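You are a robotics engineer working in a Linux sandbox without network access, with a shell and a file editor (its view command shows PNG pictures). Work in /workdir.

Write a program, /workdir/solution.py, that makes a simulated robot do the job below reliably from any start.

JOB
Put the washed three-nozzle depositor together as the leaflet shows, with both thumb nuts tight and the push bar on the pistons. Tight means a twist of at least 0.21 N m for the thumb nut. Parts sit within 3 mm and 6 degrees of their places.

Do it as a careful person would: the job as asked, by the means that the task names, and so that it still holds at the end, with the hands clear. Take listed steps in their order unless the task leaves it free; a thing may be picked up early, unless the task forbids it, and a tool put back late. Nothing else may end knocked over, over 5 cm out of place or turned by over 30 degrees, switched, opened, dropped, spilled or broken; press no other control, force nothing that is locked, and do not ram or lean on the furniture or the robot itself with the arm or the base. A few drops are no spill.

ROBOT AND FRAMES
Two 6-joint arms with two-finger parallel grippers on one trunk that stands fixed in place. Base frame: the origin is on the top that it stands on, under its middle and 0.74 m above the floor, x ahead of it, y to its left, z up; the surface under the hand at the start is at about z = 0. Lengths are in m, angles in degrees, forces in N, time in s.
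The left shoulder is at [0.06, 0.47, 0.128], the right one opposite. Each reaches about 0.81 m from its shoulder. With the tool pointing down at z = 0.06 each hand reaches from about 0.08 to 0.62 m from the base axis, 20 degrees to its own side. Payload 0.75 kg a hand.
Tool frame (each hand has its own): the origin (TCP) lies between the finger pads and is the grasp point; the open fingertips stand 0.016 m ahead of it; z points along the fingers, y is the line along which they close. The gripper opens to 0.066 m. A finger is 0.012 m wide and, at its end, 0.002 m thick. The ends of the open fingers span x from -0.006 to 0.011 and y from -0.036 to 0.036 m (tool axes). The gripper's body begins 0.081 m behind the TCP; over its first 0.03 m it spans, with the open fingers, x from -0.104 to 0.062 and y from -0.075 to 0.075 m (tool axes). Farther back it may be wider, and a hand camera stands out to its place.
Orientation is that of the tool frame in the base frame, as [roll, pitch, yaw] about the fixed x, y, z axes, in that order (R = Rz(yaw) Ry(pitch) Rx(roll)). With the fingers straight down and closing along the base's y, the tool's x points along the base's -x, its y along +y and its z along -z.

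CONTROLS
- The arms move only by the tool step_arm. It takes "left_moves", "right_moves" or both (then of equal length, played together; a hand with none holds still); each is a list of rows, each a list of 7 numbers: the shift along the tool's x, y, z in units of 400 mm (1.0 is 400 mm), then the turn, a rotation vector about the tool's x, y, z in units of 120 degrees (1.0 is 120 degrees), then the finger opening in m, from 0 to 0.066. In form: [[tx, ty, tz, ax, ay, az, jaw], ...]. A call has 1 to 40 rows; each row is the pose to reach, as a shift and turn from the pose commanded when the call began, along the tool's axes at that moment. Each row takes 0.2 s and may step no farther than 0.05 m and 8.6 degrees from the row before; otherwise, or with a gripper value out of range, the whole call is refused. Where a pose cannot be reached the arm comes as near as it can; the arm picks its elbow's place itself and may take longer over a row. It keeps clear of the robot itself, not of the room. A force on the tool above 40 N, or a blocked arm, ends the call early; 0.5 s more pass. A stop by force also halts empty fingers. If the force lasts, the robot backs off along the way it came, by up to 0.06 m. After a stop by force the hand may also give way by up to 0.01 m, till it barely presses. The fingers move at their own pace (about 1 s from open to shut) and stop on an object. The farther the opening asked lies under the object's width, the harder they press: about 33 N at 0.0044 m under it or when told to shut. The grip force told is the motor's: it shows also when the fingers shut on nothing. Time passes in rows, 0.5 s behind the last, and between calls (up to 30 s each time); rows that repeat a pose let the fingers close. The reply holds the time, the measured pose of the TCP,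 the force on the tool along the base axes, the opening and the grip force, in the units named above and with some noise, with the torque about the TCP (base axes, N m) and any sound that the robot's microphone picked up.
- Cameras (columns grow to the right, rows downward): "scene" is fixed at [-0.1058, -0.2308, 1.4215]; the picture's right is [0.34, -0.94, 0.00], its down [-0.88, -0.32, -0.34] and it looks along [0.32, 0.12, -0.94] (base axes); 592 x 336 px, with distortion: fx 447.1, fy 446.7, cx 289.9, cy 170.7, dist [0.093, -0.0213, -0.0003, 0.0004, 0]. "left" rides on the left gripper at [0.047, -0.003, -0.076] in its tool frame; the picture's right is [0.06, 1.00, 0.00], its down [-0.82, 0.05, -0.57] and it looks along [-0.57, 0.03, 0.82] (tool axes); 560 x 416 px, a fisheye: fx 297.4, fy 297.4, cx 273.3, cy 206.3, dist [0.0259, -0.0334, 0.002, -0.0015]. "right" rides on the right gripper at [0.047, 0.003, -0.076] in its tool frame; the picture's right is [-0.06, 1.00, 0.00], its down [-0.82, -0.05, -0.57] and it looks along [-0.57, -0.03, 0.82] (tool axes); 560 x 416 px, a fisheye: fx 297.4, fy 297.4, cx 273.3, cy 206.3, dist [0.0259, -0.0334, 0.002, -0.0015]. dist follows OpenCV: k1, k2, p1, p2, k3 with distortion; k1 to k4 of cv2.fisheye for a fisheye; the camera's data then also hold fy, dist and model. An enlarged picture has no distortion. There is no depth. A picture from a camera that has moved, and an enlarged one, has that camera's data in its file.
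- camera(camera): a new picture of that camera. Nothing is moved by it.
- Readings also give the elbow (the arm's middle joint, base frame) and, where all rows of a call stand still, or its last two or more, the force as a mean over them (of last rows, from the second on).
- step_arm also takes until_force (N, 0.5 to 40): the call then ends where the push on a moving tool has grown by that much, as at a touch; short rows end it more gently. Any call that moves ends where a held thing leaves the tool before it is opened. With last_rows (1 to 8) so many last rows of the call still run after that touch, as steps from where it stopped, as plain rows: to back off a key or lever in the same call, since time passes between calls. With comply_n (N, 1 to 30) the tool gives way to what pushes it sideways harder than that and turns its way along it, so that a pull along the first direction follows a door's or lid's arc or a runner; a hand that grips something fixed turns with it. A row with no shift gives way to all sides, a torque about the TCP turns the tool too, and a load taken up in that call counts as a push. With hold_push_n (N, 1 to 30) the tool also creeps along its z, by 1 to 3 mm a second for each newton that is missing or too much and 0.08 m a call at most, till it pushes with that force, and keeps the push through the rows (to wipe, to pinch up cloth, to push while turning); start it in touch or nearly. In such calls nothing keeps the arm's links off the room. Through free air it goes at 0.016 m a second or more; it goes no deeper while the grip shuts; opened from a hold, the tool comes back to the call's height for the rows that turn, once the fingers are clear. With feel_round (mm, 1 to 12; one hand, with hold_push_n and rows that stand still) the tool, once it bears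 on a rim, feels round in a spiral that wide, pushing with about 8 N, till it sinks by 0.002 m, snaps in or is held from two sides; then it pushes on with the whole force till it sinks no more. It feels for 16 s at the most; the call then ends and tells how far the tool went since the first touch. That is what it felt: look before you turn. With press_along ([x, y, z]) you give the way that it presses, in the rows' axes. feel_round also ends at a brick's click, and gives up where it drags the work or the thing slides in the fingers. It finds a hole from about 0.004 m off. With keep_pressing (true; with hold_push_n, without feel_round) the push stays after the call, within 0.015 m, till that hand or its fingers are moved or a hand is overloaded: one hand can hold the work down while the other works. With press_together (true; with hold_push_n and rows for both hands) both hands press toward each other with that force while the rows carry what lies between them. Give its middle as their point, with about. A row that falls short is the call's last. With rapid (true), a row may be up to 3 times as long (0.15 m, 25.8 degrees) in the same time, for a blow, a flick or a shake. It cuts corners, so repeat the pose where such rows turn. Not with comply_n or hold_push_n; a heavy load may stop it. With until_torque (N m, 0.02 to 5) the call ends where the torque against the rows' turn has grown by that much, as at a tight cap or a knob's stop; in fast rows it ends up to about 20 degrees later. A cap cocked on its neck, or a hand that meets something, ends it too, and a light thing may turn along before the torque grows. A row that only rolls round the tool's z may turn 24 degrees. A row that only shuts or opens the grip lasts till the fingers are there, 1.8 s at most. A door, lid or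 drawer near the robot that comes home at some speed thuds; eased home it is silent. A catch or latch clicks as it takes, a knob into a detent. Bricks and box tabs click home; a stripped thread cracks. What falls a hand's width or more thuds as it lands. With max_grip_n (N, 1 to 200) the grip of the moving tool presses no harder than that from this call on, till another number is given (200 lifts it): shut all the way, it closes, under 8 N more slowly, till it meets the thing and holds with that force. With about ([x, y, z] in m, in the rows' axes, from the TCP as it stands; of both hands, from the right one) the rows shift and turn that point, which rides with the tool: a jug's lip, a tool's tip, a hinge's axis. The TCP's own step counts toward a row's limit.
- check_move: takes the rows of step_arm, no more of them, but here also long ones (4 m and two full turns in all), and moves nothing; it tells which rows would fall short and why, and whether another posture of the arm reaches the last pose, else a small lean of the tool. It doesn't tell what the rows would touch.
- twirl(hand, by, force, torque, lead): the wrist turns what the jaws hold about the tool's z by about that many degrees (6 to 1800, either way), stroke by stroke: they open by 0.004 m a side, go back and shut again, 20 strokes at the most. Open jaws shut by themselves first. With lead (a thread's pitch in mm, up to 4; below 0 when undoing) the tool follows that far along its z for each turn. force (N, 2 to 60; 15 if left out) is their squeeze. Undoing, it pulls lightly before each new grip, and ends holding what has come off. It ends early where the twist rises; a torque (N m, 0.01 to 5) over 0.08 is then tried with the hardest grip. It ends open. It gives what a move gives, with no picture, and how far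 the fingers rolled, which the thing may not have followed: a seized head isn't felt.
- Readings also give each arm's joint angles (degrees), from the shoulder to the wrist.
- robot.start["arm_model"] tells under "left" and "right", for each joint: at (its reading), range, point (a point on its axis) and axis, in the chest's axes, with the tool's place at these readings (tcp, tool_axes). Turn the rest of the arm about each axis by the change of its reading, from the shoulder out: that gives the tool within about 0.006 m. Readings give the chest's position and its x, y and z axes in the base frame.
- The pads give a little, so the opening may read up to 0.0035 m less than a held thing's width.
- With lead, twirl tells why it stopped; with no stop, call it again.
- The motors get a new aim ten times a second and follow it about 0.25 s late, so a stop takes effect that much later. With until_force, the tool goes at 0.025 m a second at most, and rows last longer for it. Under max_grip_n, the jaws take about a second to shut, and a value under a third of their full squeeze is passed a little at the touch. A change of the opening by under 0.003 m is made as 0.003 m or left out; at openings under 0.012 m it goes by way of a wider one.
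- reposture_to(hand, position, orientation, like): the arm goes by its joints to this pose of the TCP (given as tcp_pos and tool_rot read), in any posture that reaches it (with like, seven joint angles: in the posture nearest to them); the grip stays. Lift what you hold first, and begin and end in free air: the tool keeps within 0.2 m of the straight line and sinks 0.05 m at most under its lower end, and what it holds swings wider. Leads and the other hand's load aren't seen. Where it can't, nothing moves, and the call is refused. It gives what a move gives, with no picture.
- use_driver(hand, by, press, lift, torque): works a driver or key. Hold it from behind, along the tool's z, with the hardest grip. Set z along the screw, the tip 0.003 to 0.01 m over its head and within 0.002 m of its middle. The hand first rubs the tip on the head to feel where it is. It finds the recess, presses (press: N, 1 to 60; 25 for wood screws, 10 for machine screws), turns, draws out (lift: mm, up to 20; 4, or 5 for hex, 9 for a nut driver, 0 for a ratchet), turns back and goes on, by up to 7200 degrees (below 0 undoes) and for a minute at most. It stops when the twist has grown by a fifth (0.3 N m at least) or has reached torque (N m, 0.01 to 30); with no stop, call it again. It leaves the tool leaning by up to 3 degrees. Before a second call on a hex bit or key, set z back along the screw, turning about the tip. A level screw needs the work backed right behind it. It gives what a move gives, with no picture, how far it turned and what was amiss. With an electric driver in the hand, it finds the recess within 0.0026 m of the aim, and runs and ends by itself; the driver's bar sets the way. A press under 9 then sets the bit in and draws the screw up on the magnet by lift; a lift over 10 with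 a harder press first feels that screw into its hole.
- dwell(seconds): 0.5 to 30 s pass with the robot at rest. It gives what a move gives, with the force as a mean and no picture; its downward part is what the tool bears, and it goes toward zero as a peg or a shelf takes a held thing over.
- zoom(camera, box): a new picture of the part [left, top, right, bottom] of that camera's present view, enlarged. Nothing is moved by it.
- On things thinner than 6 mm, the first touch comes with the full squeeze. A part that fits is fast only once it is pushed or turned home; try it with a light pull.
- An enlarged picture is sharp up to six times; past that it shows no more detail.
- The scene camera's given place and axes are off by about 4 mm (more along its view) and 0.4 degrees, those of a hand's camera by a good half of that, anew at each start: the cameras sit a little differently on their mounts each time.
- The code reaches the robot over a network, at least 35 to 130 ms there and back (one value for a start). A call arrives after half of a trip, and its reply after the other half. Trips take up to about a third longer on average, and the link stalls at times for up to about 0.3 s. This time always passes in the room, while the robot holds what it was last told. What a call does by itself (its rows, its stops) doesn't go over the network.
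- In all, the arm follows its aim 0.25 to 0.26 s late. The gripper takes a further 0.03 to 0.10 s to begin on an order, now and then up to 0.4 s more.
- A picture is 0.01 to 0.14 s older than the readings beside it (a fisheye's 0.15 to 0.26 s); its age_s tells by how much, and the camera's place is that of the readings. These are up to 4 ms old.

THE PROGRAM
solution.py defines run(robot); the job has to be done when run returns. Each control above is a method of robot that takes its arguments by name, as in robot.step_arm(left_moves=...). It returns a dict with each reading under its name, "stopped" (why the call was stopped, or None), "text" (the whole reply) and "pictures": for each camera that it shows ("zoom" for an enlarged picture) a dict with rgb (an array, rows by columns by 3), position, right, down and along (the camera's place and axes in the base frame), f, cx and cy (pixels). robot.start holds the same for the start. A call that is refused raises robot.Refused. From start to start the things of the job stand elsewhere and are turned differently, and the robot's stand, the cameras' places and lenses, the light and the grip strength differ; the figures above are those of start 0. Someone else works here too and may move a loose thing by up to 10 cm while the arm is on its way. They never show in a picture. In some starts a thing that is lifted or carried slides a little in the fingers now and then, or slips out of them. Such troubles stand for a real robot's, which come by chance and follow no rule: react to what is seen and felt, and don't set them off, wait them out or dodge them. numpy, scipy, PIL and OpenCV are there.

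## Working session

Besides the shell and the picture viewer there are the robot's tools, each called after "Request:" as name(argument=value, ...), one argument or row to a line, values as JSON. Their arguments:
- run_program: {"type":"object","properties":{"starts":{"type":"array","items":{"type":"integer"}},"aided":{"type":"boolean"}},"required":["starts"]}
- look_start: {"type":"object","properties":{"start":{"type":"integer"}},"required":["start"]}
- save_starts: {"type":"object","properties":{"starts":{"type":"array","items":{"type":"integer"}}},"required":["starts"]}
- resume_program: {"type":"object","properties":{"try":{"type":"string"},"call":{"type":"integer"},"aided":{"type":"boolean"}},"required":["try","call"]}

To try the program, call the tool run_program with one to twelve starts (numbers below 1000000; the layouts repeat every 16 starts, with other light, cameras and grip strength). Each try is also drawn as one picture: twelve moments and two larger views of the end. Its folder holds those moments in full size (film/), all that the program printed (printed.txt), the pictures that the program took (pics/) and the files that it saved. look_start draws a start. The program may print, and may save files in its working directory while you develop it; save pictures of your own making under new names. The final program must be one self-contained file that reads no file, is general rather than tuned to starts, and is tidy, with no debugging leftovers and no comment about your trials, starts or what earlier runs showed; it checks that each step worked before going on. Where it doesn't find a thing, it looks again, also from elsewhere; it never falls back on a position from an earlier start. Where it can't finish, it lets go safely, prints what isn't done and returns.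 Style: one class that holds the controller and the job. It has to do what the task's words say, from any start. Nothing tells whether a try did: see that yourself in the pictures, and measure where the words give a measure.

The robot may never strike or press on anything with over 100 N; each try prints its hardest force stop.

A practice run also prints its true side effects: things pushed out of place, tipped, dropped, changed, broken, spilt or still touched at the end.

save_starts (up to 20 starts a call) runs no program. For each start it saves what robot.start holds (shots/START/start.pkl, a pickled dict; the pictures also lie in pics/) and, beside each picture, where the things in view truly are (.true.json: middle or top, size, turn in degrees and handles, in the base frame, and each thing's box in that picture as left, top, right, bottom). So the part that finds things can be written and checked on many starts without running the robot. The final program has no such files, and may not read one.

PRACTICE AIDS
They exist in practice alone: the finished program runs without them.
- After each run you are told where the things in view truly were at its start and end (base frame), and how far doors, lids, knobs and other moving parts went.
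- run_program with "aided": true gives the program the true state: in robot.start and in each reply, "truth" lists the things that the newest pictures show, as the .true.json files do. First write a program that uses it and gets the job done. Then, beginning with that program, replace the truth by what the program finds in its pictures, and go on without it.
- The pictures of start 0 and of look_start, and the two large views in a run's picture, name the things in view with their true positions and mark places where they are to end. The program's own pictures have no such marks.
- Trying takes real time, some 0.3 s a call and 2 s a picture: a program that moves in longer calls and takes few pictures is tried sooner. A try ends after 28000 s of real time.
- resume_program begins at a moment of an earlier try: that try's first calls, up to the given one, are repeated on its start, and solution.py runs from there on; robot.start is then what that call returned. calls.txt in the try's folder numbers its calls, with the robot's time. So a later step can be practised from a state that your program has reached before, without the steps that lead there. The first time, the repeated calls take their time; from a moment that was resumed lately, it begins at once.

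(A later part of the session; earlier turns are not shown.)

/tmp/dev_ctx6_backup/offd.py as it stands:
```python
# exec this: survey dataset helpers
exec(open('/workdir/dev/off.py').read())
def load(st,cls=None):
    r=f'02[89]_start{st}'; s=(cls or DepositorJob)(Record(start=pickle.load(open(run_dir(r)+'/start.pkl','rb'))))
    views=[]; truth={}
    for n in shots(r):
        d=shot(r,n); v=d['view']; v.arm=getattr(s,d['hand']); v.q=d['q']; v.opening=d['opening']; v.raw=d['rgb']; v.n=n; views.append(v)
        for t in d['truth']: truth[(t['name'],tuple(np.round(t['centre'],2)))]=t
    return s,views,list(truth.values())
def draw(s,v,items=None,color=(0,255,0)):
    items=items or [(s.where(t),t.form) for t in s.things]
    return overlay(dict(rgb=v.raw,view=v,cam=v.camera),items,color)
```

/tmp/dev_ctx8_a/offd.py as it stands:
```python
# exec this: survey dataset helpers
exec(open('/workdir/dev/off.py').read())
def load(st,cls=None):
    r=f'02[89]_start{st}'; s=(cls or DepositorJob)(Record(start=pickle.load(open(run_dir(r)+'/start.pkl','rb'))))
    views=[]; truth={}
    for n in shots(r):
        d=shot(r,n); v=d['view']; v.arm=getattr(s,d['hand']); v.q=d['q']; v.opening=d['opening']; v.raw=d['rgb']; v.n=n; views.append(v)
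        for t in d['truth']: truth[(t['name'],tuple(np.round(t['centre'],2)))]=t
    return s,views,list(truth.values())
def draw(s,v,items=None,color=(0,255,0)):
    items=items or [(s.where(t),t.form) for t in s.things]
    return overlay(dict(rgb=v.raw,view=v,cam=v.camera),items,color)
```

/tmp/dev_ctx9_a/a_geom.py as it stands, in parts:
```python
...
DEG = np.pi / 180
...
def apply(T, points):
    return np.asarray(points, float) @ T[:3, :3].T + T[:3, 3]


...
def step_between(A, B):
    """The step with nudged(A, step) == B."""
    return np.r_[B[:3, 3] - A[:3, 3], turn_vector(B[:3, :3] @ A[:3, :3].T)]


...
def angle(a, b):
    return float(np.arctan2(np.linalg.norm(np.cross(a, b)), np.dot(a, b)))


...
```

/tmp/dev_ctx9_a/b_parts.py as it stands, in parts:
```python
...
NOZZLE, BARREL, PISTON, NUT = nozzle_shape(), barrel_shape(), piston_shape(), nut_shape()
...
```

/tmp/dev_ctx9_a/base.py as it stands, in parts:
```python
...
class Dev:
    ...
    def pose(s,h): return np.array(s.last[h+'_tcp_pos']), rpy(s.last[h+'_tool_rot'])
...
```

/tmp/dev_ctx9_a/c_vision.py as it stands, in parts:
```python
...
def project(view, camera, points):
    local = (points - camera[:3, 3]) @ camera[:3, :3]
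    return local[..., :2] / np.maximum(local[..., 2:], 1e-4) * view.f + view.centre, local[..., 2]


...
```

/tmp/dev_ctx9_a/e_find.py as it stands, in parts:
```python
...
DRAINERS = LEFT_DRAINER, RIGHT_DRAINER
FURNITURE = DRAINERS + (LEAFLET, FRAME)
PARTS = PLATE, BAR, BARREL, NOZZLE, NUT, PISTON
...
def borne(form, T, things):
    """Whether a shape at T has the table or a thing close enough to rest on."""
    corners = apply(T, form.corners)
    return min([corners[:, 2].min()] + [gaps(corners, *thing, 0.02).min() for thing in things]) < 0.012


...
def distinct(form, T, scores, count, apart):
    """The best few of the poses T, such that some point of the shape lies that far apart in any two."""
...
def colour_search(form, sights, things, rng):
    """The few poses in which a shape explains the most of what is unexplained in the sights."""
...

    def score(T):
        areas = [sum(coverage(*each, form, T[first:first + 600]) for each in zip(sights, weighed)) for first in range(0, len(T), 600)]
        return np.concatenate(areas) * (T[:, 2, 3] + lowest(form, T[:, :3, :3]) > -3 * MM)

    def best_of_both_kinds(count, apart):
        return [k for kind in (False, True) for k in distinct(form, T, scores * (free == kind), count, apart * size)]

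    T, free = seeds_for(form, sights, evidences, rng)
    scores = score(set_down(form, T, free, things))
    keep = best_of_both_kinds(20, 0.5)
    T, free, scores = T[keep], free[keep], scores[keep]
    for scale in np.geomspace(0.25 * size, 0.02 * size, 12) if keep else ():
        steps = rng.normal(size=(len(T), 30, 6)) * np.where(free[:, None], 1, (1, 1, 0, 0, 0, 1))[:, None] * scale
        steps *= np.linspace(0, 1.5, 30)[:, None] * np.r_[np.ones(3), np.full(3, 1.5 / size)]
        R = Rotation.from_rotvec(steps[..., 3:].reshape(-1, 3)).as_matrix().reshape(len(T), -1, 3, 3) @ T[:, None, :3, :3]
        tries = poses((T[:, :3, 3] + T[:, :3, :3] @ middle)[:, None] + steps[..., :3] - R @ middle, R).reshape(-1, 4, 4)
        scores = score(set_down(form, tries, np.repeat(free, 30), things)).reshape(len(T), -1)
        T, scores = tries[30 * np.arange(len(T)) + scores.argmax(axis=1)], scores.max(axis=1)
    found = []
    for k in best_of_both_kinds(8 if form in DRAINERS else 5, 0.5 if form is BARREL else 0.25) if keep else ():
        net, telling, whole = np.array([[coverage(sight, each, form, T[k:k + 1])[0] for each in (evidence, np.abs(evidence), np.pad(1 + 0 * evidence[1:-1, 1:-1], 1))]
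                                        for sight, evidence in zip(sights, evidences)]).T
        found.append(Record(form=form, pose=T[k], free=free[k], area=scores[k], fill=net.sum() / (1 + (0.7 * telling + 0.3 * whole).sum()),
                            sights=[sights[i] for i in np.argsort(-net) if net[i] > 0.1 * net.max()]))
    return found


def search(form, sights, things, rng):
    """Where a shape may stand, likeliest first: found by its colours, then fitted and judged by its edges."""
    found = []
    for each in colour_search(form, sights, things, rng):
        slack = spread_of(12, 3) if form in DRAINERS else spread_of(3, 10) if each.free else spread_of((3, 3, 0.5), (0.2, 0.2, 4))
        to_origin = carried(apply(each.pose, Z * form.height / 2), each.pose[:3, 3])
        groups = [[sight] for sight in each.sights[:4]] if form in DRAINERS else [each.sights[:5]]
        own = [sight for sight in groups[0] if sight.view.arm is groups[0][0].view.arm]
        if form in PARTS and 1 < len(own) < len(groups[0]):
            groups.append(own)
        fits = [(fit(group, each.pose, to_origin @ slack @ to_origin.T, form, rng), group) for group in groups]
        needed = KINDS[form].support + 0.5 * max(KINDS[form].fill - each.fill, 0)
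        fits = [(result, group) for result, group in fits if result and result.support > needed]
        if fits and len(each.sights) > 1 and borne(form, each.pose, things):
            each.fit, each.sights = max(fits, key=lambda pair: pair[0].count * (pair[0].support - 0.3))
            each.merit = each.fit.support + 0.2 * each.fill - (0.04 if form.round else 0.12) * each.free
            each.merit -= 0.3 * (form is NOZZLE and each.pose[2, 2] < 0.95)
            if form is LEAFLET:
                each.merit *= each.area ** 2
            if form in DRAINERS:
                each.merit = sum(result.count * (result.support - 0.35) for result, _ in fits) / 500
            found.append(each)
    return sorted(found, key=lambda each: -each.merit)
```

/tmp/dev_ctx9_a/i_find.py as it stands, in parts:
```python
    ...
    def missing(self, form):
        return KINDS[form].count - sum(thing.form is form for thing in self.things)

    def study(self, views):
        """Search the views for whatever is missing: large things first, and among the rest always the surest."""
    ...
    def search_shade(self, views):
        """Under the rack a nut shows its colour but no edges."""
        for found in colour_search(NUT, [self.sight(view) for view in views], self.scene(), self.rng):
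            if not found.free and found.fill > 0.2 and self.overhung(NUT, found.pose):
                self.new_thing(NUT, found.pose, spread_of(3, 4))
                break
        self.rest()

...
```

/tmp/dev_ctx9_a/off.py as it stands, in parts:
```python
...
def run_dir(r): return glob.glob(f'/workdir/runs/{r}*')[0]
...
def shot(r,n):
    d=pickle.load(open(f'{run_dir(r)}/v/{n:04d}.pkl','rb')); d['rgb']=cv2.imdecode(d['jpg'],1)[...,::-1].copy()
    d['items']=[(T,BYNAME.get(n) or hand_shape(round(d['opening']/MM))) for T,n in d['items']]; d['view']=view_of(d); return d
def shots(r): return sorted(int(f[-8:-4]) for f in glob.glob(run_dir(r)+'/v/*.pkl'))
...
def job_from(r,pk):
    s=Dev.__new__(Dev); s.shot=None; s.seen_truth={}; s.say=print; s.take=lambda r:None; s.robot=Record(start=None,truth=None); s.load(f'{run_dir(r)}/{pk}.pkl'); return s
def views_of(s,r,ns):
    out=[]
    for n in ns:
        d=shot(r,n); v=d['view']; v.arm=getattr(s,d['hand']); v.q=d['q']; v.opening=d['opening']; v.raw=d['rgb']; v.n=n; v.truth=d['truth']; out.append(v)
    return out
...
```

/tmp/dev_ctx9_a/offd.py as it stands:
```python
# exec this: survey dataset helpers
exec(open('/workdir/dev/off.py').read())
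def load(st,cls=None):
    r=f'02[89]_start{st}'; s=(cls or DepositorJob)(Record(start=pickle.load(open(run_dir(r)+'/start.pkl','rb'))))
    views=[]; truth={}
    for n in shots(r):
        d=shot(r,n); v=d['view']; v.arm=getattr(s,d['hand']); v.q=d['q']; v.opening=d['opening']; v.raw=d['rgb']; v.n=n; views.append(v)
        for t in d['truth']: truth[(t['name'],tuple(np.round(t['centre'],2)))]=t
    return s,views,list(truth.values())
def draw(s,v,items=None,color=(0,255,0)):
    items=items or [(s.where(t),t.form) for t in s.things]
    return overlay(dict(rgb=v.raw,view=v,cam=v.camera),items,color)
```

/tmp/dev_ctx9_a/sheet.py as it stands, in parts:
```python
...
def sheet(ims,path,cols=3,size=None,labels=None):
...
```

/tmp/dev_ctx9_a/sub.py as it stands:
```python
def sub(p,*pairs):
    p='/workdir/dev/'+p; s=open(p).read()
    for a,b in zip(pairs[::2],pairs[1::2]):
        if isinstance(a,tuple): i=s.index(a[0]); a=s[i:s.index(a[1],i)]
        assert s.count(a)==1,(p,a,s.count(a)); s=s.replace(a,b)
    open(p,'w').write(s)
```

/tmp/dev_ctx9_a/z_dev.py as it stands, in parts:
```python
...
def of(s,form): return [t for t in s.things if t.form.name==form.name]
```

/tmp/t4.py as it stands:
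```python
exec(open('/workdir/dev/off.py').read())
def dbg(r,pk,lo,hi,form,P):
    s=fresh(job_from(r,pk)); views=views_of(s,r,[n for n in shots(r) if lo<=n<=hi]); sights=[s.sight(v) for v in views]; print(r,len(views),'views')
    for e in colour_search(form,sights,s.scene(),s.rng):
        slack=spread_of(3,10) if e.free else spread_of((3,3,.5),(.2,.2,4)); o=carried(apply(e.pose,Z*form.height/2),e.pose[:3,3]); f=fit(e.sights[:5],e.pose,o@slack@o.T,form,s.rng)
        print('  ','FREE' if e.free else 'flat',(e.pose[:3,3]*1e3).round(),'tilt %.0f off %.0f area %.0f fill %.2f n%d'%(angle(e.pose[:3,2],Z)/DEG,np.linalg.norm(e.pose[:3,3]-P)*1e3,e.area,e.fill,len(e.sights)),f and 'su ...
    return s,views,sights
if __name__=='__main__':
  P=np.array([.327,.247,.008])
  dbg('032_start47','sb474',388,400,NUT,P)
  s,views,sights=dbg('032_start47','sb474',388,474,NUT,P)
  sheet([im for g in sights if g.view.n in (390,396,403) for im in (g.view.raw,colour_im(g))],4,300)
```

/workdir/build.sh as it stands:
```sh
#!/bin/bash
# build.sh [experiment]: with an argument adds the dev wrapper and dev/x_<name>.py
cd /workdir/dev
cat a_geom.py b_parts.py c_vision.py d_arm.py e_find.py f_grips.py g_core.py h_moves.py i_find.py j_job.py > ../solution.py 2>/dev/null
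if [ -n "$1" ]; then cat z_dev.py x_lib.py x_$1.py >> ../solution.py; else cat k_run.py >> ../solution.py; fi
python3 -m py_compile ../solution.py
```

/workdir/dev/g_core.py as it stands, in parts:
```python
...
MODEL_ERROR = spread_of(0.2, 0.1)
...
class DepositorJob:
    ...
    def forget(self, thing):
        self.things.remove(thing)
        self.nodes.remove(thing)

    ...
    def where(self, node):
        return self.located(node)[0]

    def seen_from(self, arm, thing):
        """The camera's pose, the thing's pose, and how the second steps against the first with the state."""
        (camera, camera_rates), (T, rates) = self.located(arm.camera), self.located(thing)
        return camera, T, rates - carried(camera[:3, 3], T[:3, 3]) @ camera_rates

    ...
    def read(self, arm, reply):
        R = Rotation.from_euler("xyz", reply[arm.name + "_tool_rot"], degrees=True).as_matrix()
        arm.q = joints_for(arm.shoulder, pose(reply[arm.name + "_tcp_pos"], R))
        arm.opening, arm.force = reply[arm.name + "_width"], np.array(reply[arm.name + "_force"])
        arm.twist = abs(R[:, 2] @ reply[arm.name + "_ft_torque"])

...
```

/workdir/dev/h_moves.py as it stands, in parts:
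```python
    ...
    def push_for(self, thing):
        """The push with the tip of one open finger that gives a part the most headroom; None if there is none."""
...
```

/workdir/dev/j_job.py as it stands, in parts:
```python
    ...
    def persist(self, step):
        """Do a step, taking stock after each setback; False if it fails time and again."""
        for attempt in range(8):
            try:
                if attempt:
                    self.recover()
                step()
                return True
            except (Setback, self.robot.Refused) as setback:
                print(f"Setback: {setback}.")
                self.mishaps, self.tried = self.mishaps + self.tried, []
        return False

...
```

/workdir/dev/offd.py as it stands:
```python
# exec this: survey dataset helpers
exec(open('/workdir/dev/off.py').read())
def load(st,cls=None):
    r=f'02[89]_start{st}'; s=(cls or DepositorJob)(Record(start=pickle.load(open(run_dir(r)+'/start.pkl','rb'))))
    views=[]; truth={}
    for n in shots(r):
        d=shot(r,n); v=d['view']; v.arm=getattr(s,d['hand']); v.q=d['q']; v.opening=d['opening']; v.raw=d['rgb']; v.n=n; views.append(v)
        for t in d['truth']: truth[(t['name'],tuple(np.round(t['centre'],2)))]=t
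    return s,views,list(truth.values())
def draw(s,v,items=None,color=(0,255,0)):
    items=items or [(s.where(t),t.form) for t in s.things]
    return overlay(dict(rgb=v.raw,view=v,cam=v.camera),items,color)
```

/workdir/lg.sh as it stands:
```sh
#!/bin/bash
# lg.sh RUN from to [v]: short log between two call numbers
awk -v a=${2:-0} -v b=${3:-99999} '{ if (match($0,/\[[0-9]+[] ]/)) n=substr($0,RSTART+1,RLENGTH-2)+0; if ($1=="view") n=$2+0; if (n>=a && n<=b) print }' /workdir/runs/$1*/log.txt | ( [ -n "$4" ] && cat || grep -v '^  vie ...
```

Request:
resume_program(
  try="032_start47",
  call=386,
  aided=true,
)

```text
start 47: the program ran to its end; ended at 973 s after 215 calls; force stops 0; side effects: none; picture: runs/035_start47/film.png
truly, at the start (base frame, m): depositor frame middle [0.325, 0.023, 0.086], turned -18.0 degrees; depositor nozzle middle [0.328, 0.362, 0.04], turned -90.0 degrees; depositor barrel middle [0.502, 0.369, 0.019], turned 88.0 degrees; depositor piston middle [0.421, -0.463, 0.011], turned -2.0 degrees; depositor nozzle middle [0.328, 0.3, 0.04], turned -90.0 degrees; depositor barrel middle [0.504, 0.295, 0.019], turned -88.0 degrees; depositor piston middle [0.445, -0.23, 0.074], turned -55.0 degrees; depositor nozzle middle [0.328, 0.239, 0.04], turned -90.0 degrees; depositor barrel middle [0.437, 0.139, 0.019], turned 11.0 degrees; depositor piston middle [0.364, -0.459, 0.011], turned 23.0 degrees; clamp plate middle [0.268, -0.25, 0.024], turned -90.0 degrees; push bar middle [0.344, -0.25, 0.027], turned -90.0 degrees; thumb nut middle [0.246, 0.41, 0.01], turned 80.0 degrees; thumb nut middle [0.253, 0.216, 0.017], turned -37.0 degrees; depositor leaflet middle [0.605, 0.049, 0.133], turned -91.0 degrees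; piston drainer middle [0.34, -0.25, 0.01], turned -90.0 degrees
truly, at the end (base frame, m): depositor frame middle [0.229, 0.007, 0.086], turned -45.0 degrees; depositor nozzle middle [0.189, 0.047, 0.054], turned -135.0 degrees; depositor barrel middle [0.189, 0.047, 0.102], turned -121.0 degrees; depositor piston middle [0.421, -0.463, 0.011], turned -2.0 degrees; depositor nozzle middle [0.228, 0.007, 0.054], turned -75.0 degrees; depositor barrel middle [0.227, 0.007, 0.102], turned 1.0 degrees; depositor piston middle [0.445, -0.23, 0.074], turned -55.0 degrees; depositor nozzle middle [0.268, -0.033, 0.054], turned -90.0 degrees; depositor barrel middle [0.269, -0.033, 0.102], turned 14.0 degrees; depositor piston middle [0.364, -0.459, 0.011], turned 23.0 degrees; clamp plate middle [0.228, 0.008, 0.146], turned 134.0 degrees; push bar middle [0.344, -0.25, 0.027], turned -90.0 degrees; thumb nut middle [0.3, -0.065, 0.166], turned 156.0 degrees; thumb nut middle [0.157, 0.08, 0.166], turned -143.0 degrees; piston drainer middle [0.34, -0.25, 0.01], turned -90.0 degrees; barrel drainer middle [0.34, 0.3, 0.024], turned -90.0 degrees
Setback: a thumb nut is out of reach.
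Setback: a thumb nut is out of reach.
Setback: a thumb nut is out of reach.
Setback: a thumb nut is out of reach.
Setback: a thumb nut is out of reach.
```

```bash
cd /workdir && W=190 ./lg.sh 035 0 999 | grep -v saved | head -50; cat > /tmp/t6.py <<'EOF'
exec(open('/workdir/dev/off.py').read())
last=None
for n in shots('035'):
    d=shot('035',n); c=[(t['centre'],t['tilt']) for t in d['truth'] if t['name']=='thumb nut' and t['centre'][2]<.1]
    if c and c!=last: print(n,c); last=c
for f in sorted(glob.glob(run_dir('035')+'/sb*'),key=os.path.getmtime):
    s=job_from('035',f.split('/')[-1][:-4]); t=[t for t in of(s,NUT) if not t.parent][0]; p=s.push_for(t); print(f[-9:],t.pose[:3,3]*1e3,p and (p.merit,p.start[:3,2],(p.end-p.start)[:3,3]*1e3))
EOF
python3 /tmp/t6.py
```

```text
[1 t536] SURVEY [253.82 217.27 7.85]
 found thumb nut [329 238 38] tilt 149 sup 0.47 fill 0.36 | off 23 tilt 0
[11 t550] surveyed; missing []
[11 t550] SETBACK Setback('a thumb nut is out of reach')
[12 t553] SURVEY [325.75 241.25 44.96]
 found thumb nut [328 241 41] tilt 153 sup 0.42 fill 0.63 | off 25 tilt 0
[22 t566] surveyed; missing []
[22 t566] SETBACK Setback('a thumb nut is out of reach')
[23 t568] SURVEY [324.58 241.63 48.52]
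 found leaflet [604 49 133] tilt 0 sup 0.74 fill 0.80 | off 1 tilt 0
 found piston [ 446 -232 74] tilt 0 sup 0.51 fill 0.50 | off 3 tilt 0
 found piston [ 424 -467 12] tilt 96 sup 0.42 fill 0.61 | off 5 tilt 95
 found piston [ 367 -462 12] tilt 95 sup 0.43 fill 0.59 | off 5 tilt 95
 found push bar [ 346 -252 26] tilt 10 sup 0.38 fill 0.88 | off 3 tilt 0
 found leaflet [604 46 133] tilt 0 sup 0.63 fill 0.85 | off 4 tilt 0
 found piston [ 446 -232 73] tilt 0 sup 0.51 fill 0.53 | off 2 tilt 0
 found piston [ 424 -466 10] tilt 95 sup 0.40 fill 0.60 | off 4 tilt 95
 found push bar [ 345 -254 36] tilt 136 sup 0.46 fill 0.89 | off 10 tilt 0
 found piston [ 366 -461 10] tilt 94 sup 0.49 fill 0.60 | off 3 tilt 95
[113 t760] surveyed; missing []
[124 t788] SETBACK Setback('a thumb nut is out of reach')
[125 t791] SURVEY [324.81 238.12 13.29]
 found thumb nut [345 262 20] tilt 38 sup 0.51 fill 0.35 | off 4 tilt 0
[135 t806] surveyed; missing []
[145 t827] SETBACK Setback('a thumb nut is out of reach')
[146 t830] SURVEY [349.48 265.37 13.14]
 found thumb nut [309 245 18] tilt 149 sup 0.41 fill 0.47 | off 4 tilt 0
[157 t856] surveyed; missing []
[171 t886] SETBACK Setback('a thumb nut is out of reach')
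[172 t888] SURVEY [304.8 244.3 25.26]
 found thumb nut [368 240 16] tilt 75 sup 0.58 fill 0.49 | off 5 tilt 0
[184 t914] surveyed; missing []
[184 t914] PICK thumb nut left tilt 90 z 11 cost 9.14 from [376.1 239.36 13.91] 75 to [425. -8.5 15. ] TABLE 90
[187 t927] picked False 0.046
[187 t927] PICK thumb nut left tilt 15 z 11 cost 0.90 from [364.36 241.2 7.2 ] 1 to [157.03 78.85 149.91] 
[194 t936] picked True 0.0265
(-0.0 0.4 22.0|4) (-0.9 -1.1 19.5|6) (-1.0 -1.1 19.4|18) [206 t952] lowered 19.4 elbow 76
 [207] step_arm: the left tool went since the first touch: [-0.0019, -0.0018, -0.0159] | stopped in row 3 (left hand): it sank and bears again, or is held from two sides
[211 t967] SEAT True thumb nut est [157.43 79.42 165.91] tilt 0.2 yaw 134.6 T[0.157, 0.08, 0.166] tilt 0 yaw -143.0
[214 t973] SEAT True thumb nut est [301.49 -67.21 166.58] tilt 0.2 yaw 134.3 T[0.3, -0.065, 0.166] tilt 0 yaw 156.0
[215 t973] SEAT True thumb nut est [157.6 79.28 165.91] tilt 0.2 yaw 134.7 T[0.157, 0.08, 0.166] tilt 0 yaw -143.0
4 [([0.327, 0.247, 0.017], 0)]
128 [([0.343, 0.261, 0.017], 0)]
149 [([0.31, 0.241, 0.017], 0)]
175 [([0.363, 0.24, 0.017], 0)]
/sb11.pkl [325.75 241.25  44.96] None
/sb22.pkl [324.58 241.63  48.52] None
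sb124.pkl [324.81 238.12  13.29] (np.float64(1.794462117928305), array([ 0.81,  0.14, -0.57]), array([35.45,  6.25,  0.  ]))
sb145.pkl [349.48 265.37  13.14] (np.float64(1.289902327568745), array([-0.81, -0.14, -0.57]), array([-51.21,  -9.03,   0.  ]))
sb171.pkl [304.8  244.3   25.26] (np.float64(2.379581307468989), array([ 0.87,  0.  , -0.5 ]), array([64.,  0.,  0.]))
```

```bash
cd /workdir && cat > /tmp/t5.py <<'EOF'
__name__='x'; exec(open('/tmp/t4.py').read())
def fresh(s):
    for t in of(s,NUT):
        if not t.parent and t.pose[0,3]>.28: s.forget(t)
    return s
dbg('035','sb145',126,135,NUT,np.array([.343,.261,.008]))
dbg('035','sb171',147,157,NUT,np.array([.310,.241,.008]))
s,views,sights=dbg('035','sb171',173,184,NUT,np.array([.363,.240,.008]))
ims=[]
for ns,P in (((126,135),[.343,.261,.016]),((147,157),[.310,.241,.016]),((173,184),[.363,.240,.016])):
  for n in [n for n in shots('035') if ns[0]<=n<=ns[1]]:
    d=shot('035',n); c=project(d['view'],d['cam'],np.array([P]))[0][0].astype(int).clip(60,500); ims.append(d['rgb'][c[1]-60:c[1]+60,c[0]-60:c[0]+60])
sheet(ims,5,200)
EOF
python3 /tmp/t5.py
```

```text
035 3 views
   flat [352. 262.  13.] tilt 38 off 10 area 908 fill 0.35 n2 sup 0.39 cnt 36 off 9
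   flat [349. 269.  13.] tilt 38 off 11 area 883 fill 0.35 n2 sup 0.32 cnt 39 off 13
   flat [346. 256.  13.] tilt 38 off 8 area 878 fill 0.36 n2 sup 0.42 cnt 38 off 9
   flat [345. 262.   8.] tilt 0 off 2 area 861 fill 0.34 n2 sup 0.45 cnt 42 off 2
   flat [351. 258.  13.] tilt 38 off 10 area 834 fill 0.31 n1 sup 0.42 cnt 26 off 11
   FREE [353. 261.  33.] tilt 136 off 27 area 1012 fill 0.39 n2 sup 0.32 cnt 61 off 25
   FREE [353. 263.  28.] tilt 139 off 22 area 980 fill 0.37 n2 sup 0.38 cnt 58 off 22
   FREE [354. 267.   9.] tilt 53 off 12 area 972 fill 0.41 n2 sup 0.40 cnt 42 off 13
   FREE [347. 261.   2.] tilt 15 off 8 area 968 fill 0.38 n2 sup 0.47 cnt 45 off 7
   FREE [352. 263.  10.] tilt 47 off 10 area 958 fill 0.41 n2 sup 0.45 cnt 46 off 12
035 3 views
   flat [320. 242.  13.] tilt 38 off 12 area 764 fill 0.44 n2 sup 0.29 cnt 33 off 9
   flat [311. 233.  13.] tilt 38 off 10 area 759 fill 0.47 n2 sup 0.34 cnt 49 off 9
   flat [317. 235.  13.] tilt 38 off 10 area 745 fill 0.44 n1 sup 0.32 cnt 33 off 7
   flat [323. 228.  13.] tilt 38 off 19 area 739 fill 0.44 n2 sup 0.25 cnt 39 off 22
   flat [314. 242.   8.] tilt 0 off 4 area 736 fill 0.41 n1 sup 0.50 cnt 32 off 2
   FREE [300. 239.  25.] tilt 109 off 20 area 833 fill 0.46 n2 sup 0.39 cnt 67 off 19
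   FREE [311. 232.  15.] tilt 44 off 12 area 826 fill 0.53 n3 sup 0.29 cnt 43 off 8
   FREE [316. 232.  14.] tilt 31 off 12 area 821 fill 0.41 n2 sup 0.28 cnt 32 off 7
   FREE [303. 236.  26.] tilt 111 off 20 area 819 fill 0.43 n1 sup 0.33 cnt 44 off 20
   FREE [304. 242.  29.] tilt 142 off 22 area 819 fill 0.44 n2 sup 0.47 cnt 56 off 19
035 3 views
   flat [332. 388.  13.] tilt 38 off 152 area 856 fill 0.29 n1 sup 0.21 cnt 43 off 154
   flat [337. 393.  13.] tilt 38 off 155 area 845 fill 0.37 n1 sup 0.17 cnt 27 off 159
   flat [334. 389.   8.] tilt 0 off 152 area 841 fill 0.37 n1 sup 0.31 cnt 16 off 149
   flat [339. 386.  13.] tilt 38 off 148 area 722 fill 0.35 n1 None
   flat [369. 241.  13.] tilt 38 off 8 area 621 fill 0.31 n2 sup 0.48 cnt 34 off 8
   FREE [328. 401.  27.] tilt 50 off 166 area 927 fill 0.38 n1 sup 0.22 cnt 36 off 171
   FREE [326. 401.  35.] tilt 119 off 167 area 877 fill 0.38 n1 sup 0.24 cnt 44 off 166
   FREE [333. 397.  18.] tilt 105 off 161 area 877 fill 0.50 n1 sup 0.20 cnt 29 off 163
   FREE [331. 400.  21.] tilt 58 off 163 area 873 fill 0.37 n1 sup 0.22 cnt 38 off 166
   FREE [322. 405.  38.] tilt 102 off 173 area 871 fill 0.35 n1 sup 0.18 cnt 58 off 173
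```

View /workdir/pics/s.png

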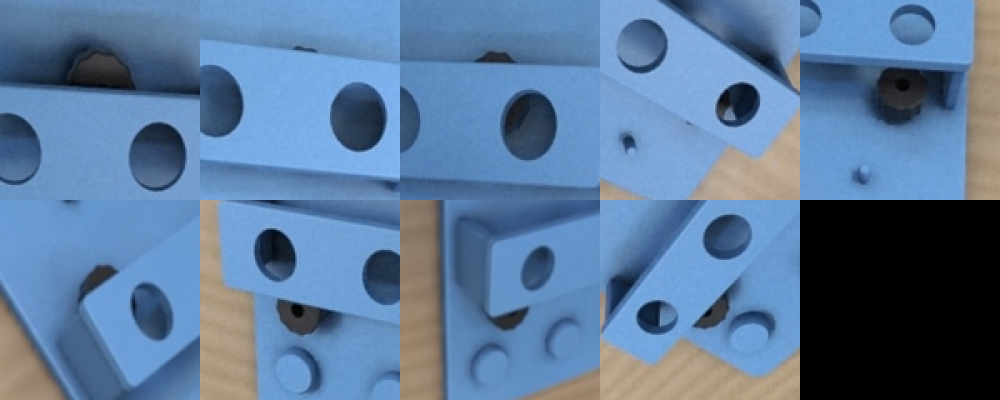

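```bash
cd /workdir && grep -h "found thumb nut" runs/03[124]_*/log.txt | sed 's/.*\] tilt//' | awk '{k=($1>15?"T":"u") ($10>15?"T":"u"); n[k]++; if (k!="uu") print k,$1,$3,$5,"true",$10; else {if ($3<0.5||$5<0.65) print k,$1,$3,$5}} END{for(k in n) print k,n[k]}' | sort | tr '\n' ';'; cat dev/det.py
```

```text
TT 135 0.47 0.93 true 47;TT 18 0.48 0.81 true 43;TT 38 0.65 0.87 true 38;TT 39 0.55 0.95 true 41;TT 44 0.62 0.87 true 44;TT 5;uT 0 0.39 0.81 true 46;uT 0 0.45 0.82 true 43;uT 0 0.46 0.94 true 38;uT 3;uu 0 0.63 0.57;uu 0 0.64 0.64;uu 0 0.65 0.52;uu 0 0.74 0.57;uu 0 0.74 0.59;uu 4 0.59 0.62;uu 54;# python3 dev/det.py starts... : run the detector on the survey dataset
exec(open('/workdir/dev/offd.py').read())
import time
verbose='-v' in sys.argv
class D(DepositorJob):
    def adopt(s,c): s.report(c.form,[c]); super().adopt(c)
    def report(s,form,found):
        ts=[t for t in s.tr if t['name'] in SHAPES and SHAPES[t['name']] is form]
        def err(c):
            T=c.fit.pose; m=apply(T,Z*form.height/2)
            if not ts: return 'no truth',0
            t=min(ts,key=lambda t:np.linalg.norm(m-t['centre'])); e=m-t['centre']
            near=min([o for o in s.things if o.form in DRAINERS],key=lambda o:np.linalg.norm(s.where(o)[:2,3]-m[:2]),default=None)
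            if near and form not in DRAINERS:
                tn=[t for t in s.tr if SHAPES.get(t['name']) is near.form][0]; N=s.where(near)
                e=apply(flat_pose(*tn['centre'][:2],tn['yaw']*DEG)@inverse(N),m)-t['centre']
            tilt=angle(T[:3,2],Z)/DEG; tt=t['tilt']
            if form in (BARREL,PLATE,BAR): tilt,tt=min(tilt,180-tilt),min(tt,180-tt)
            bad=np.linalg.norm(e)>(0.006 if form not in FURNITURE else 0.04 if form in DRAINERS else .012) or abs(tilt-tt)>6 or (not form.round and abs((yaw_of(T)/DEG-t['yaw']+90*(1+(form in DRAINERS)))%(180*(1+(form in DRAINERS)))-90*(1+(form in DRAINERS)))>7)
            return f"{'BAD' if bad else 'ok '} e{np.round(e*1e3).astype(int)} tilt {tilt:.0f}/{tt:.0f} {'free' if c.free else 'flat'} sup {c.fit.support:.2f} fill {c.fill:.2f} area {c.area:.0f} n{len(c.sights)} merit {c.merit:.2f}",bad
        if not found: print(s.st,form.name,'NONE'); return
        es=[err(c) for c in found]
        STAT.extend((form.name,s.st,k,e[1],c.fit.support,c.fill,c.area,c.free,c.merit) for k,(e,c) in enumerate(zip(es,found)))
        if verbose or es[0][1] and not (form is NUT and np.abs(np.array(es[0][0].split('[')[1].split(']')[0].split(),float)).max()<6):
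            print(s.st,form.name,es[0][0],np.round(apply(found[0].fit.pose,Z*form.height/2)*1e3))
            for e in ([e for e in es[1:] if not e[1]][:1]) if es[0][1] else [e for e in es[1:] if e[1]][:1]: print('        ',e[0])
STAT=[]
plain_search=search
def search(form,*a):
    return plain_search(form,*a)
for st in [int(a) for a in sys.argv[1:] if a!='-v']:
    s,V,s_tr=load(st,D); s.rng=np.random.default_rng(int(os.environ.get('SEED',0))); s.tr=s_tr; s.st=st; t0=time.time()
    s.study(V); print(st,'time %.0f'%(time.time()-t0),flush=True); [print(st,'MISSING',f.name) for f in KINDS if s.missing(f)]
    S=[s.sight(v) for v in V]; s.st=-st; vb=verbose; ST=sys.stdout; sys.stdout=open('/dev/null','w')
    for f in PARTS: s.report(f,search(f,S,s.scene(),s.rng))
    sys.stdout=ST; ims=[]
    for v in V: s.recall(v); v.camera=s.where(v.arm.camera); ims.append(draw(s,v))
    sheet(ims,4,450,f'det{st}')
    pickle.dump([r for r in STAT if abs(r[1])==st],open(f'/tmp/stat{st}.pkl','wb'))
```

```bash
cd /workdir && cat > /tmp/e.py <<'EOF'
exec(open('/workdir/dev/sub.py').read())
sub('e_find.py',('''    def best_of_both_kinds''','''    T, free = seeds_for'''),
'''    def best_of_each_stance(count, apart):
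        stance = np.where(free, 2, T[:, 2, 2] < 0.999)
        return [k for each in range(3) for k in distinct(form, T, scores * (stance == each), count, apart * size)]

''','keep = best_of_both_kinds(20, 0.5)','keep = best_of_each_stance(20 if form in FURNITURE else 15, 0.5)',
'best_of_both_kinds(8 if form in DRAINERS else 5,','best_of_each_stance(8 if form in DRAINERS else 4 if form.round else 5,',
'''    for each in colour_search(form, sights, things, rng):
''','''    for each in colour_search(form, sights, things, rng):
        if len(each.sights) < 2 or not borne(form, each.pose, things) or form is NUT and each.pose[2, 2] < 0.95 and each.fill < 0.7:
            continue
''','if fits and len(each.sights) > 1 and borne(form, each.pose, things):','if fits:')
sub('i_find.py','if not found.free and found.fill > 0.2','if found.pose[2, 2] > 0.999 and found.fill > 0.2')
sub('j_job.py','for attempt in range(8):','for attempt in range(10):')
EOF
python3 /tmp/e.py && time SEED=4 ./det.sh; ./build.sh all; cat > /tmp/t5.py <<'EOF'
__name__='x'; exec(open('/tmp/t4.py').read())
for r,pk,lo,hi,P in (('035','sb11',1,11,(327,247)),('035','sb22',12,22,(327,247)),('035','sb124',23,113,(327,247)),('035','sb145',126,135,(343,261)),('035','sb171',147,157,(310,241)),('035','sb171',173,184,(363,240)),('032_start47','sb474',478,562,(327,247))):
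    s=job_from(r,pk)
    for t in of(s,NUT):
        if not t.parent and t.pose[0,3]>.28: s.forget(t)
    s.rest=lambda:0
    views=views_of(s,r,[n for n in shots(r) if lo<=n<=hi]); s.study(views); m=s.missing(NUT)
    if m: s.search_shade(views)
    print(len(views),P,'shade' if m else 'edges',[((apply(t.pose,Z*.0085)*1e3).round(),round(angle(t.pose[:3,2],Z)/DEG)) for t in of(s,NUT) if not t.parent])
EOF
python3 /tmp/t5.py
```

```text
20 MISSING thumb nut
24 push bar BAD e[-2 -1  7] tilt 3/0 free sup 0.36 fill 0.77 area 30352 n5 merit 0.39 [ 342. -248.   34.]
24 MISSING barrel
24 MISSING piston
27 barrel drainer BAD e[19 27 -6] tilt 7/0 flat sup 0.71 fill 0.88 area 330020 n1 merit 0.86 [357. 336.  18.]
27 nozzle BAD e[-2  1  0] tilt 8/0 free sup 0.56 fill 0.81 area 7866 n5 merit 0.69 [326. 245.  40.]
16 time 18 17 time 17 18 time 19 19 time 21 20 time 20 21 time 18 22 time 19 23 time 19 3 (327, 247) edges [(array([328., 227.,  16.]), 0)]
3 (327, 247) shade [(array([331., 241.,  16.]), 0)]
27 (327, 247) shade [(array([331., 234.,  16.]), 0)]
3 (343, 261) shade [(array([345., 261.,  16.]), 0)]
3 (310, 241) edges [(array([312., 242.,  16.]), 0)]
3 (363, 240) edges [(array([365., 241.,  16.]), 0)]
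27 (327, 247) edges [(array([326., 250.,  13.]), 13)]
real	3m0.355s
user	5m53.208s
sys	0m0.725s
```

```bash
cd /workdir && ./build.sh survey; for sd in 4 5 6; do (SEED=$sd python3 dev/det.py 20 | grep -v time &  SEED=$sd python3 dev/det.py 24 | grep -v time; wait); echo --; done; SEED=4 python3 dev/det.py -v 20 24 | cut -c1-120 | grep -v "^   "
```

```text
20 MISSING thumb nut
24 push bar BAD e[-2 -1  7] tilt 3/0 free sup 0.36 fill 0.77 area 30352 n5 merit 0.39 [ 342. -248.   34.]
24 MISSING barrel
24 MISSING piston
--
--
--
20 barrel drainer ok  e[-12   9   2] tilt 3/0 flat sup 0.71 fill 0.88 area 360474 n1 merit 0.78 [328. 309.  26.]
20 piston drainer ok  e[ 1 -3 -2] tilt 1/0 flat sup 0.84 fill 0.75 area 260669 n1 merit 0.56 [ 333. -248.    8.]
20 leaflet ok  e[ 6 -2  0] tilt 0/0 flat sup 0.96 fill 0.78 area 167964 n5 merit 31366011489.40 [634.  19. 133.]
20 frame ok  e[ 3  1 -3] tilt 0/0 flat sup 0.57 fill 0.74 area 122097 n4 merit 0.72 [293.  -7.  83.]
20 clamp plate ok  e[0 1 0] tilt 0/0 flat sup 0.68 fill 0.80 area 66546 n4 merit 0.84 [ 261. -246.   24.]
20 nozzle ok  e[1 0 0] tilt 0/0 flat sup 0.66 fill 0.85 area 6038 n3 merit 0.84 [335. 298.  40.]
20 thumb nut ok  e[ 1  0 -1] tilt 0/0 flat sup 0.64 fill 0.83 area 2938 n3 merit 0.80 [240. 347.  16.]
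20 piston ok  e[0 0 0] tilt 0/0 flat sup 0.64 fill 0.73 area 5296 n3 merit 0.79 [ 373. -373.   74.]
20 nozzle ok  e[ 1 -1  0] tilt 0/0 flat sup 0.59 fill 0.80 area 6842 n4 merit 0.75 [335. 237.  40.]
20 nozzle ok  e[ 1 -1  0] tilt 0/0 flat sup 0.56 fill 0.92 area 5174 n3 merit 0.75 [336. 360.  40.]
20 push bar ok  e[0 0 0] tilt 0/0 flat sup 0.54 fill 0.85 area 34690 n5 merit 0.71 [ 337. -249.   27.]
20 barrel ok  e[ 1 -1  0] tilt 90/90 flat sup 0.50 fill 0.76 area 12013 n4 merit 0.65 [515. 301.  19.]
20 barrel ok  e[ 0  0 -1] tilt 0/0 flat sup 0.41 fill 0.88 area 8820 n3 merit 0.58 [392. 393.  47.]
20 piston ok  e[ 2  1 -1] tilt 0/0 flat sup 0.41 fill 0.66 area 4357 n4 merit 0.54 [ 466. -135.   66.]
20 piston ok  e[1 0 0] tilt 0/0 flat sup 0.40 fill 0.76 area 4852 n3 merit 0.55 [ 464. -218.   66.]
20 barrel ok  e[ 1 -1 -1] tilt 0/0 flat sup 0.42 fill 0.56 area 7176 n4 merit 0.53 [447. 224.  47.]
20 time 20
20 MISSING thumb nut
24 barrel drainer ok  e[ 8  1 -2] tilt 2/0 flat sup 0.72 fill 0.91 area 366996 n1 merit 0.84 [348. 287.  22.]
24 piston drainer ok  e[-5  9 -5] tilt 3/0 flat sup 0.69 fill 0.71 area 236788 n1 merit 0.49 [ 335. -241.    5.]
24 leaflet ok  e[2 2 0] tilt 1/0 flat sup 0.55 fill 0.79 area 202634 n5 merit 28958182884.39 [588. 102. 133.]
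24 frame ok  e[ 4  2 -2] tilt 0/0 flat sup 0.42 fill 0.70 area 153561 n5 merit 0.56 [343.  57.  84.]
24 thumb nut ok  e[0 1 0] tilt 0/0 flat sup 0.64 fill 0.82 area 3817 n4 merit 0.80 [270. 310.  17.]
24 nozzle ok  e[1 1 0] tilt 0/0 flat sup 0.60 fill 0.86 area 5837 n3 merit 0.77 [327. 289.  40.]
24 nozzle ok  e[0 0 0] tilt 0/0 flat sup 0.54 fill 0.86 area 5200 n4 merit 0.71 [325. 350.  40.]
24 nozzle ok  e[0 0 0] tilt 0/0 flat sup 0.52 fill 0.85 area 9767 n4 merit 0.70 [329. 227.  40.]
24 thumb nut BAD e[ 0  3 -3] tilt 0/41 flat sup 0.44 fill 0.76 area 2333 n3 merit 0.59 [252. 397.   9.]
24 clamp plate ok  e[0 3 4] tilt 0/0 flat sup 0.43 fill 0.76 area 55229 n4 merit 0.58 [ 268. -245.   28.]
24 piston ok  e[ 0 -2  0] tilt 0/0 flat sup 0.39 fill 0.75 area 5008 n5 merit 0.54 [ 446. -370.   74.]
24 barrel ok  e[0 0 0] tilt 0/0 flat sup 0.41 fill 0.64 area 7791 n5 merit 0.54 [406. 290.  48.]
24 piston ok  e[-1  0  0] tilt 0/0 flat sup 0.36 fill 0.70 area 5516 n5 merit 0.50 [ 411. -247.   74.]
24 push bar BAD e[-2 -1  7] tilt 3/0 free sup 0.36 fill 0.77 area 30352 n5 merit 0.39 [ 342. -248.   34.]
24 time 24
24 MISSING barrel
24 MISSING piston
```

View /workdir/pics/det24.png

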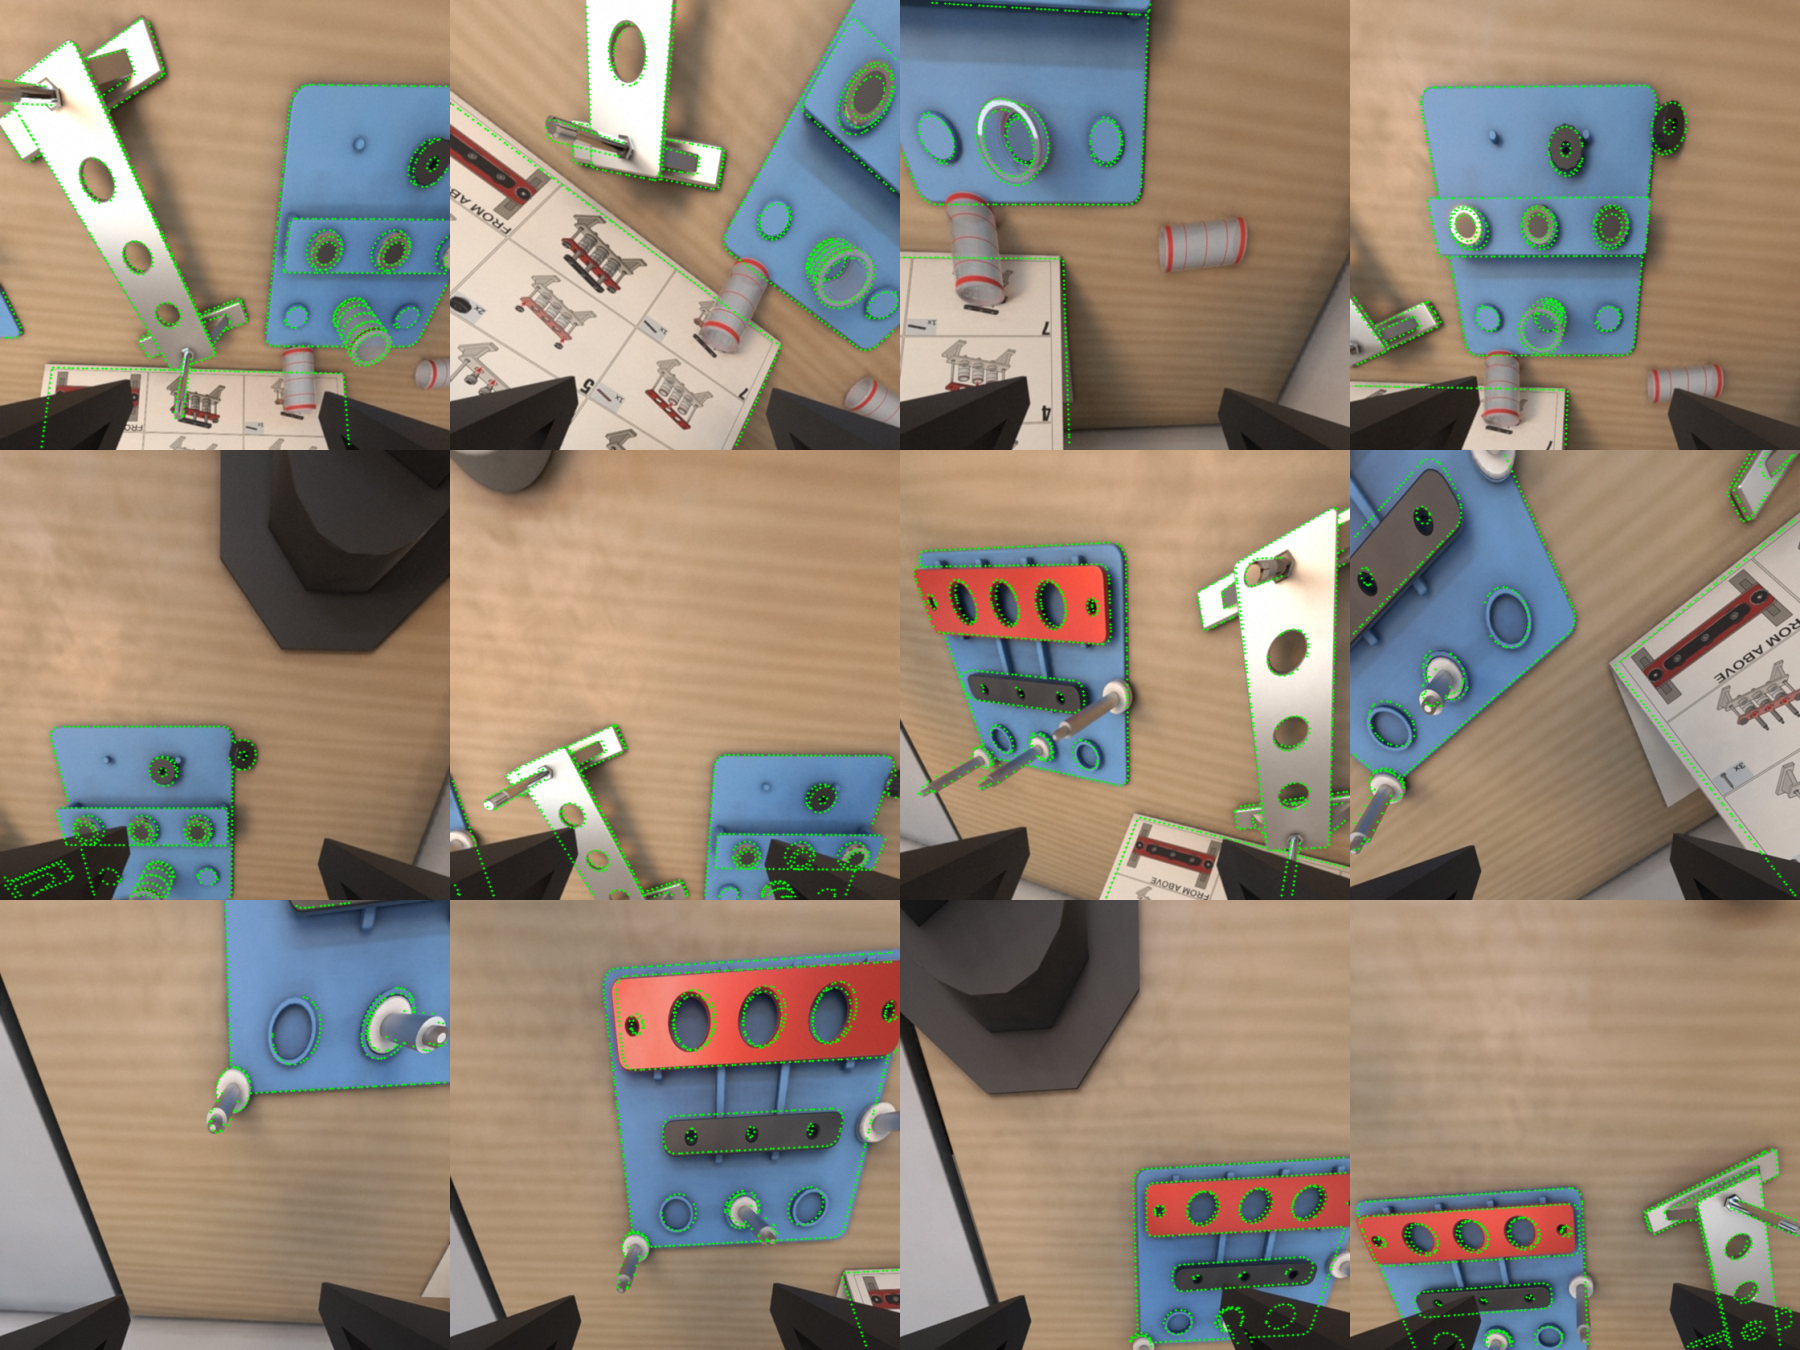

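```bash
cd /workdir && cat > /tmp/t7.py <<'EOF'
exec(open('/workdir/dev/offd.py').read())
class D(DepositorJob):
    def absorb(s,arm,thing,found):
        camera,T,rates=s.seen_from(arm,thing); S=rates@s.covariance@rates.T+MODEL_ERROR
        d=step_between(T,found.pose); m=d@np.linalg.solve(S,d)
        if thing.form.name!='hand': print('%s%s:%.2f/%d/m%.0f'%(arm.name[0],thing.form.name[0].upper(),found.support,found.count,m),end=' ')
        super().absorb(arm,thing,found)
    def adopt(s,c):
        print('\nADOPT',c.form.name,end=' ')
        if c.form in PARTS: raise Setback
        super().adopt(c)
for seed in (4,5):
    s,V,tr=load(24,D); s.rng=np.random.default_rng(seed)
    try: s.study(V)
    except Setback: print()
    for a in s.arms: print(a.errors[:12]/DEG,step_between(a.mount,a.camera.pose)[:3]*1e3)
EOF
python3 /tmp/t7.py
```

```text
ADOPT barrel drainer lB:0.72/400/m1 
ADOPT piston drainer rP:0.69/197/m3 lB:0.68/298/m5 lP:0.73/17/m10 lB:0.63/274/m1 lB:0.67/275/m9 lB:0.71/400/m4 lB:0.70/219/m3 lB:0.73/181/m2 lP:0.54/17/m4 lP:0.67/264/m3 rP:0.68/202/m2 rP:0.59/163/m18 rP:0.60/157/m24 
ADOPT leaflet 
ADOPT frame lB:0.68/298/m4 lP:0.80/16/m0 lF:0.61/399/m11 lB:0.62/273/m1 lF:0.65/290/m3 lB:0.73/284/m1 lB:0.71/400/m1 lF:0.62/108/m1 lB:0.70/218/m2 lB:0.73/182/m2 lP:0.52/17/m0 lF:0.61/316/m1 lP:0.67/264/m1 lF:0.72/390/m2 rP:0.63/201/m11 rP:0.61/163/m6 rP:0.63/158/m10 
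ADOPT thumb nut 
[ 0.8  -0.64  0.21 -1.04  0.82  2.36  0.    0.07  0.04  0.07 -0.15  0.  ] [ 1.    0.45 -4.85]
[-2.37 -1.52 -0.54  1.89  0.31 -2.9   0.    0.17 -0.04  0.21 -0.26  0.  ] [ 2.19  0.27 -1.86]

ADOPT barrel drainer lB:0.72/400/m1 
ADOPT piston drainer rP:0.77/322/m0 lB:0.68/298/m5 lP:0.84/17/m0 lB:0.63/273/m1 lB:0.73/282/m2 lB:0.71/400/m2 lB:0.70/219/m3 lB:0.74/182/m2 lP:0.55/17/m0 lP:0.67/264/m1 rP:0.68/218/m0 rP:0.71/169/m0 rP:0.77/322/m0 rP:0.77/162/m0 rP:0.67/158/m0 
ADOPT leaflet 
ADOPT frame lB:0.68/297/m2 lP:0.80/16/m0 lF:0.61/399/m5 lB:0.62/273/m1 lF:0.64/290/m3 lB:0.73/284/m2 lB:0.71/400/m1 lF:0.63/108/m1 lB:0.70/218/m2 lB:0.74/182/m2 lP:0.52/17/m0 lF:0.61/316/m1 lP:0.67/263/m0 lF:0.72/390/m3 rP:0.68/218/m0 rF:0.53/67/m1 rP:0.71/169/m0 rP:0.77/322/m0 rP:0.77/162/m0 rP:0.67/158/m0 rF:0.52/340/m7 
ADOPT clamp plate 
[ 0.63 -0.34 -0.03 -1.09  0.82  2.35  0.    0.05  0.03 -0.02 -0.12  0.  ] [ 1.01  0.35 -4.84]
[ 0.46 -0.4   0.3  -1.08 -0.31 -0.75  0.   -0.    0.01  0.08 -0.05  0.  ] [ 2.15 -0.05 -1.92]
```

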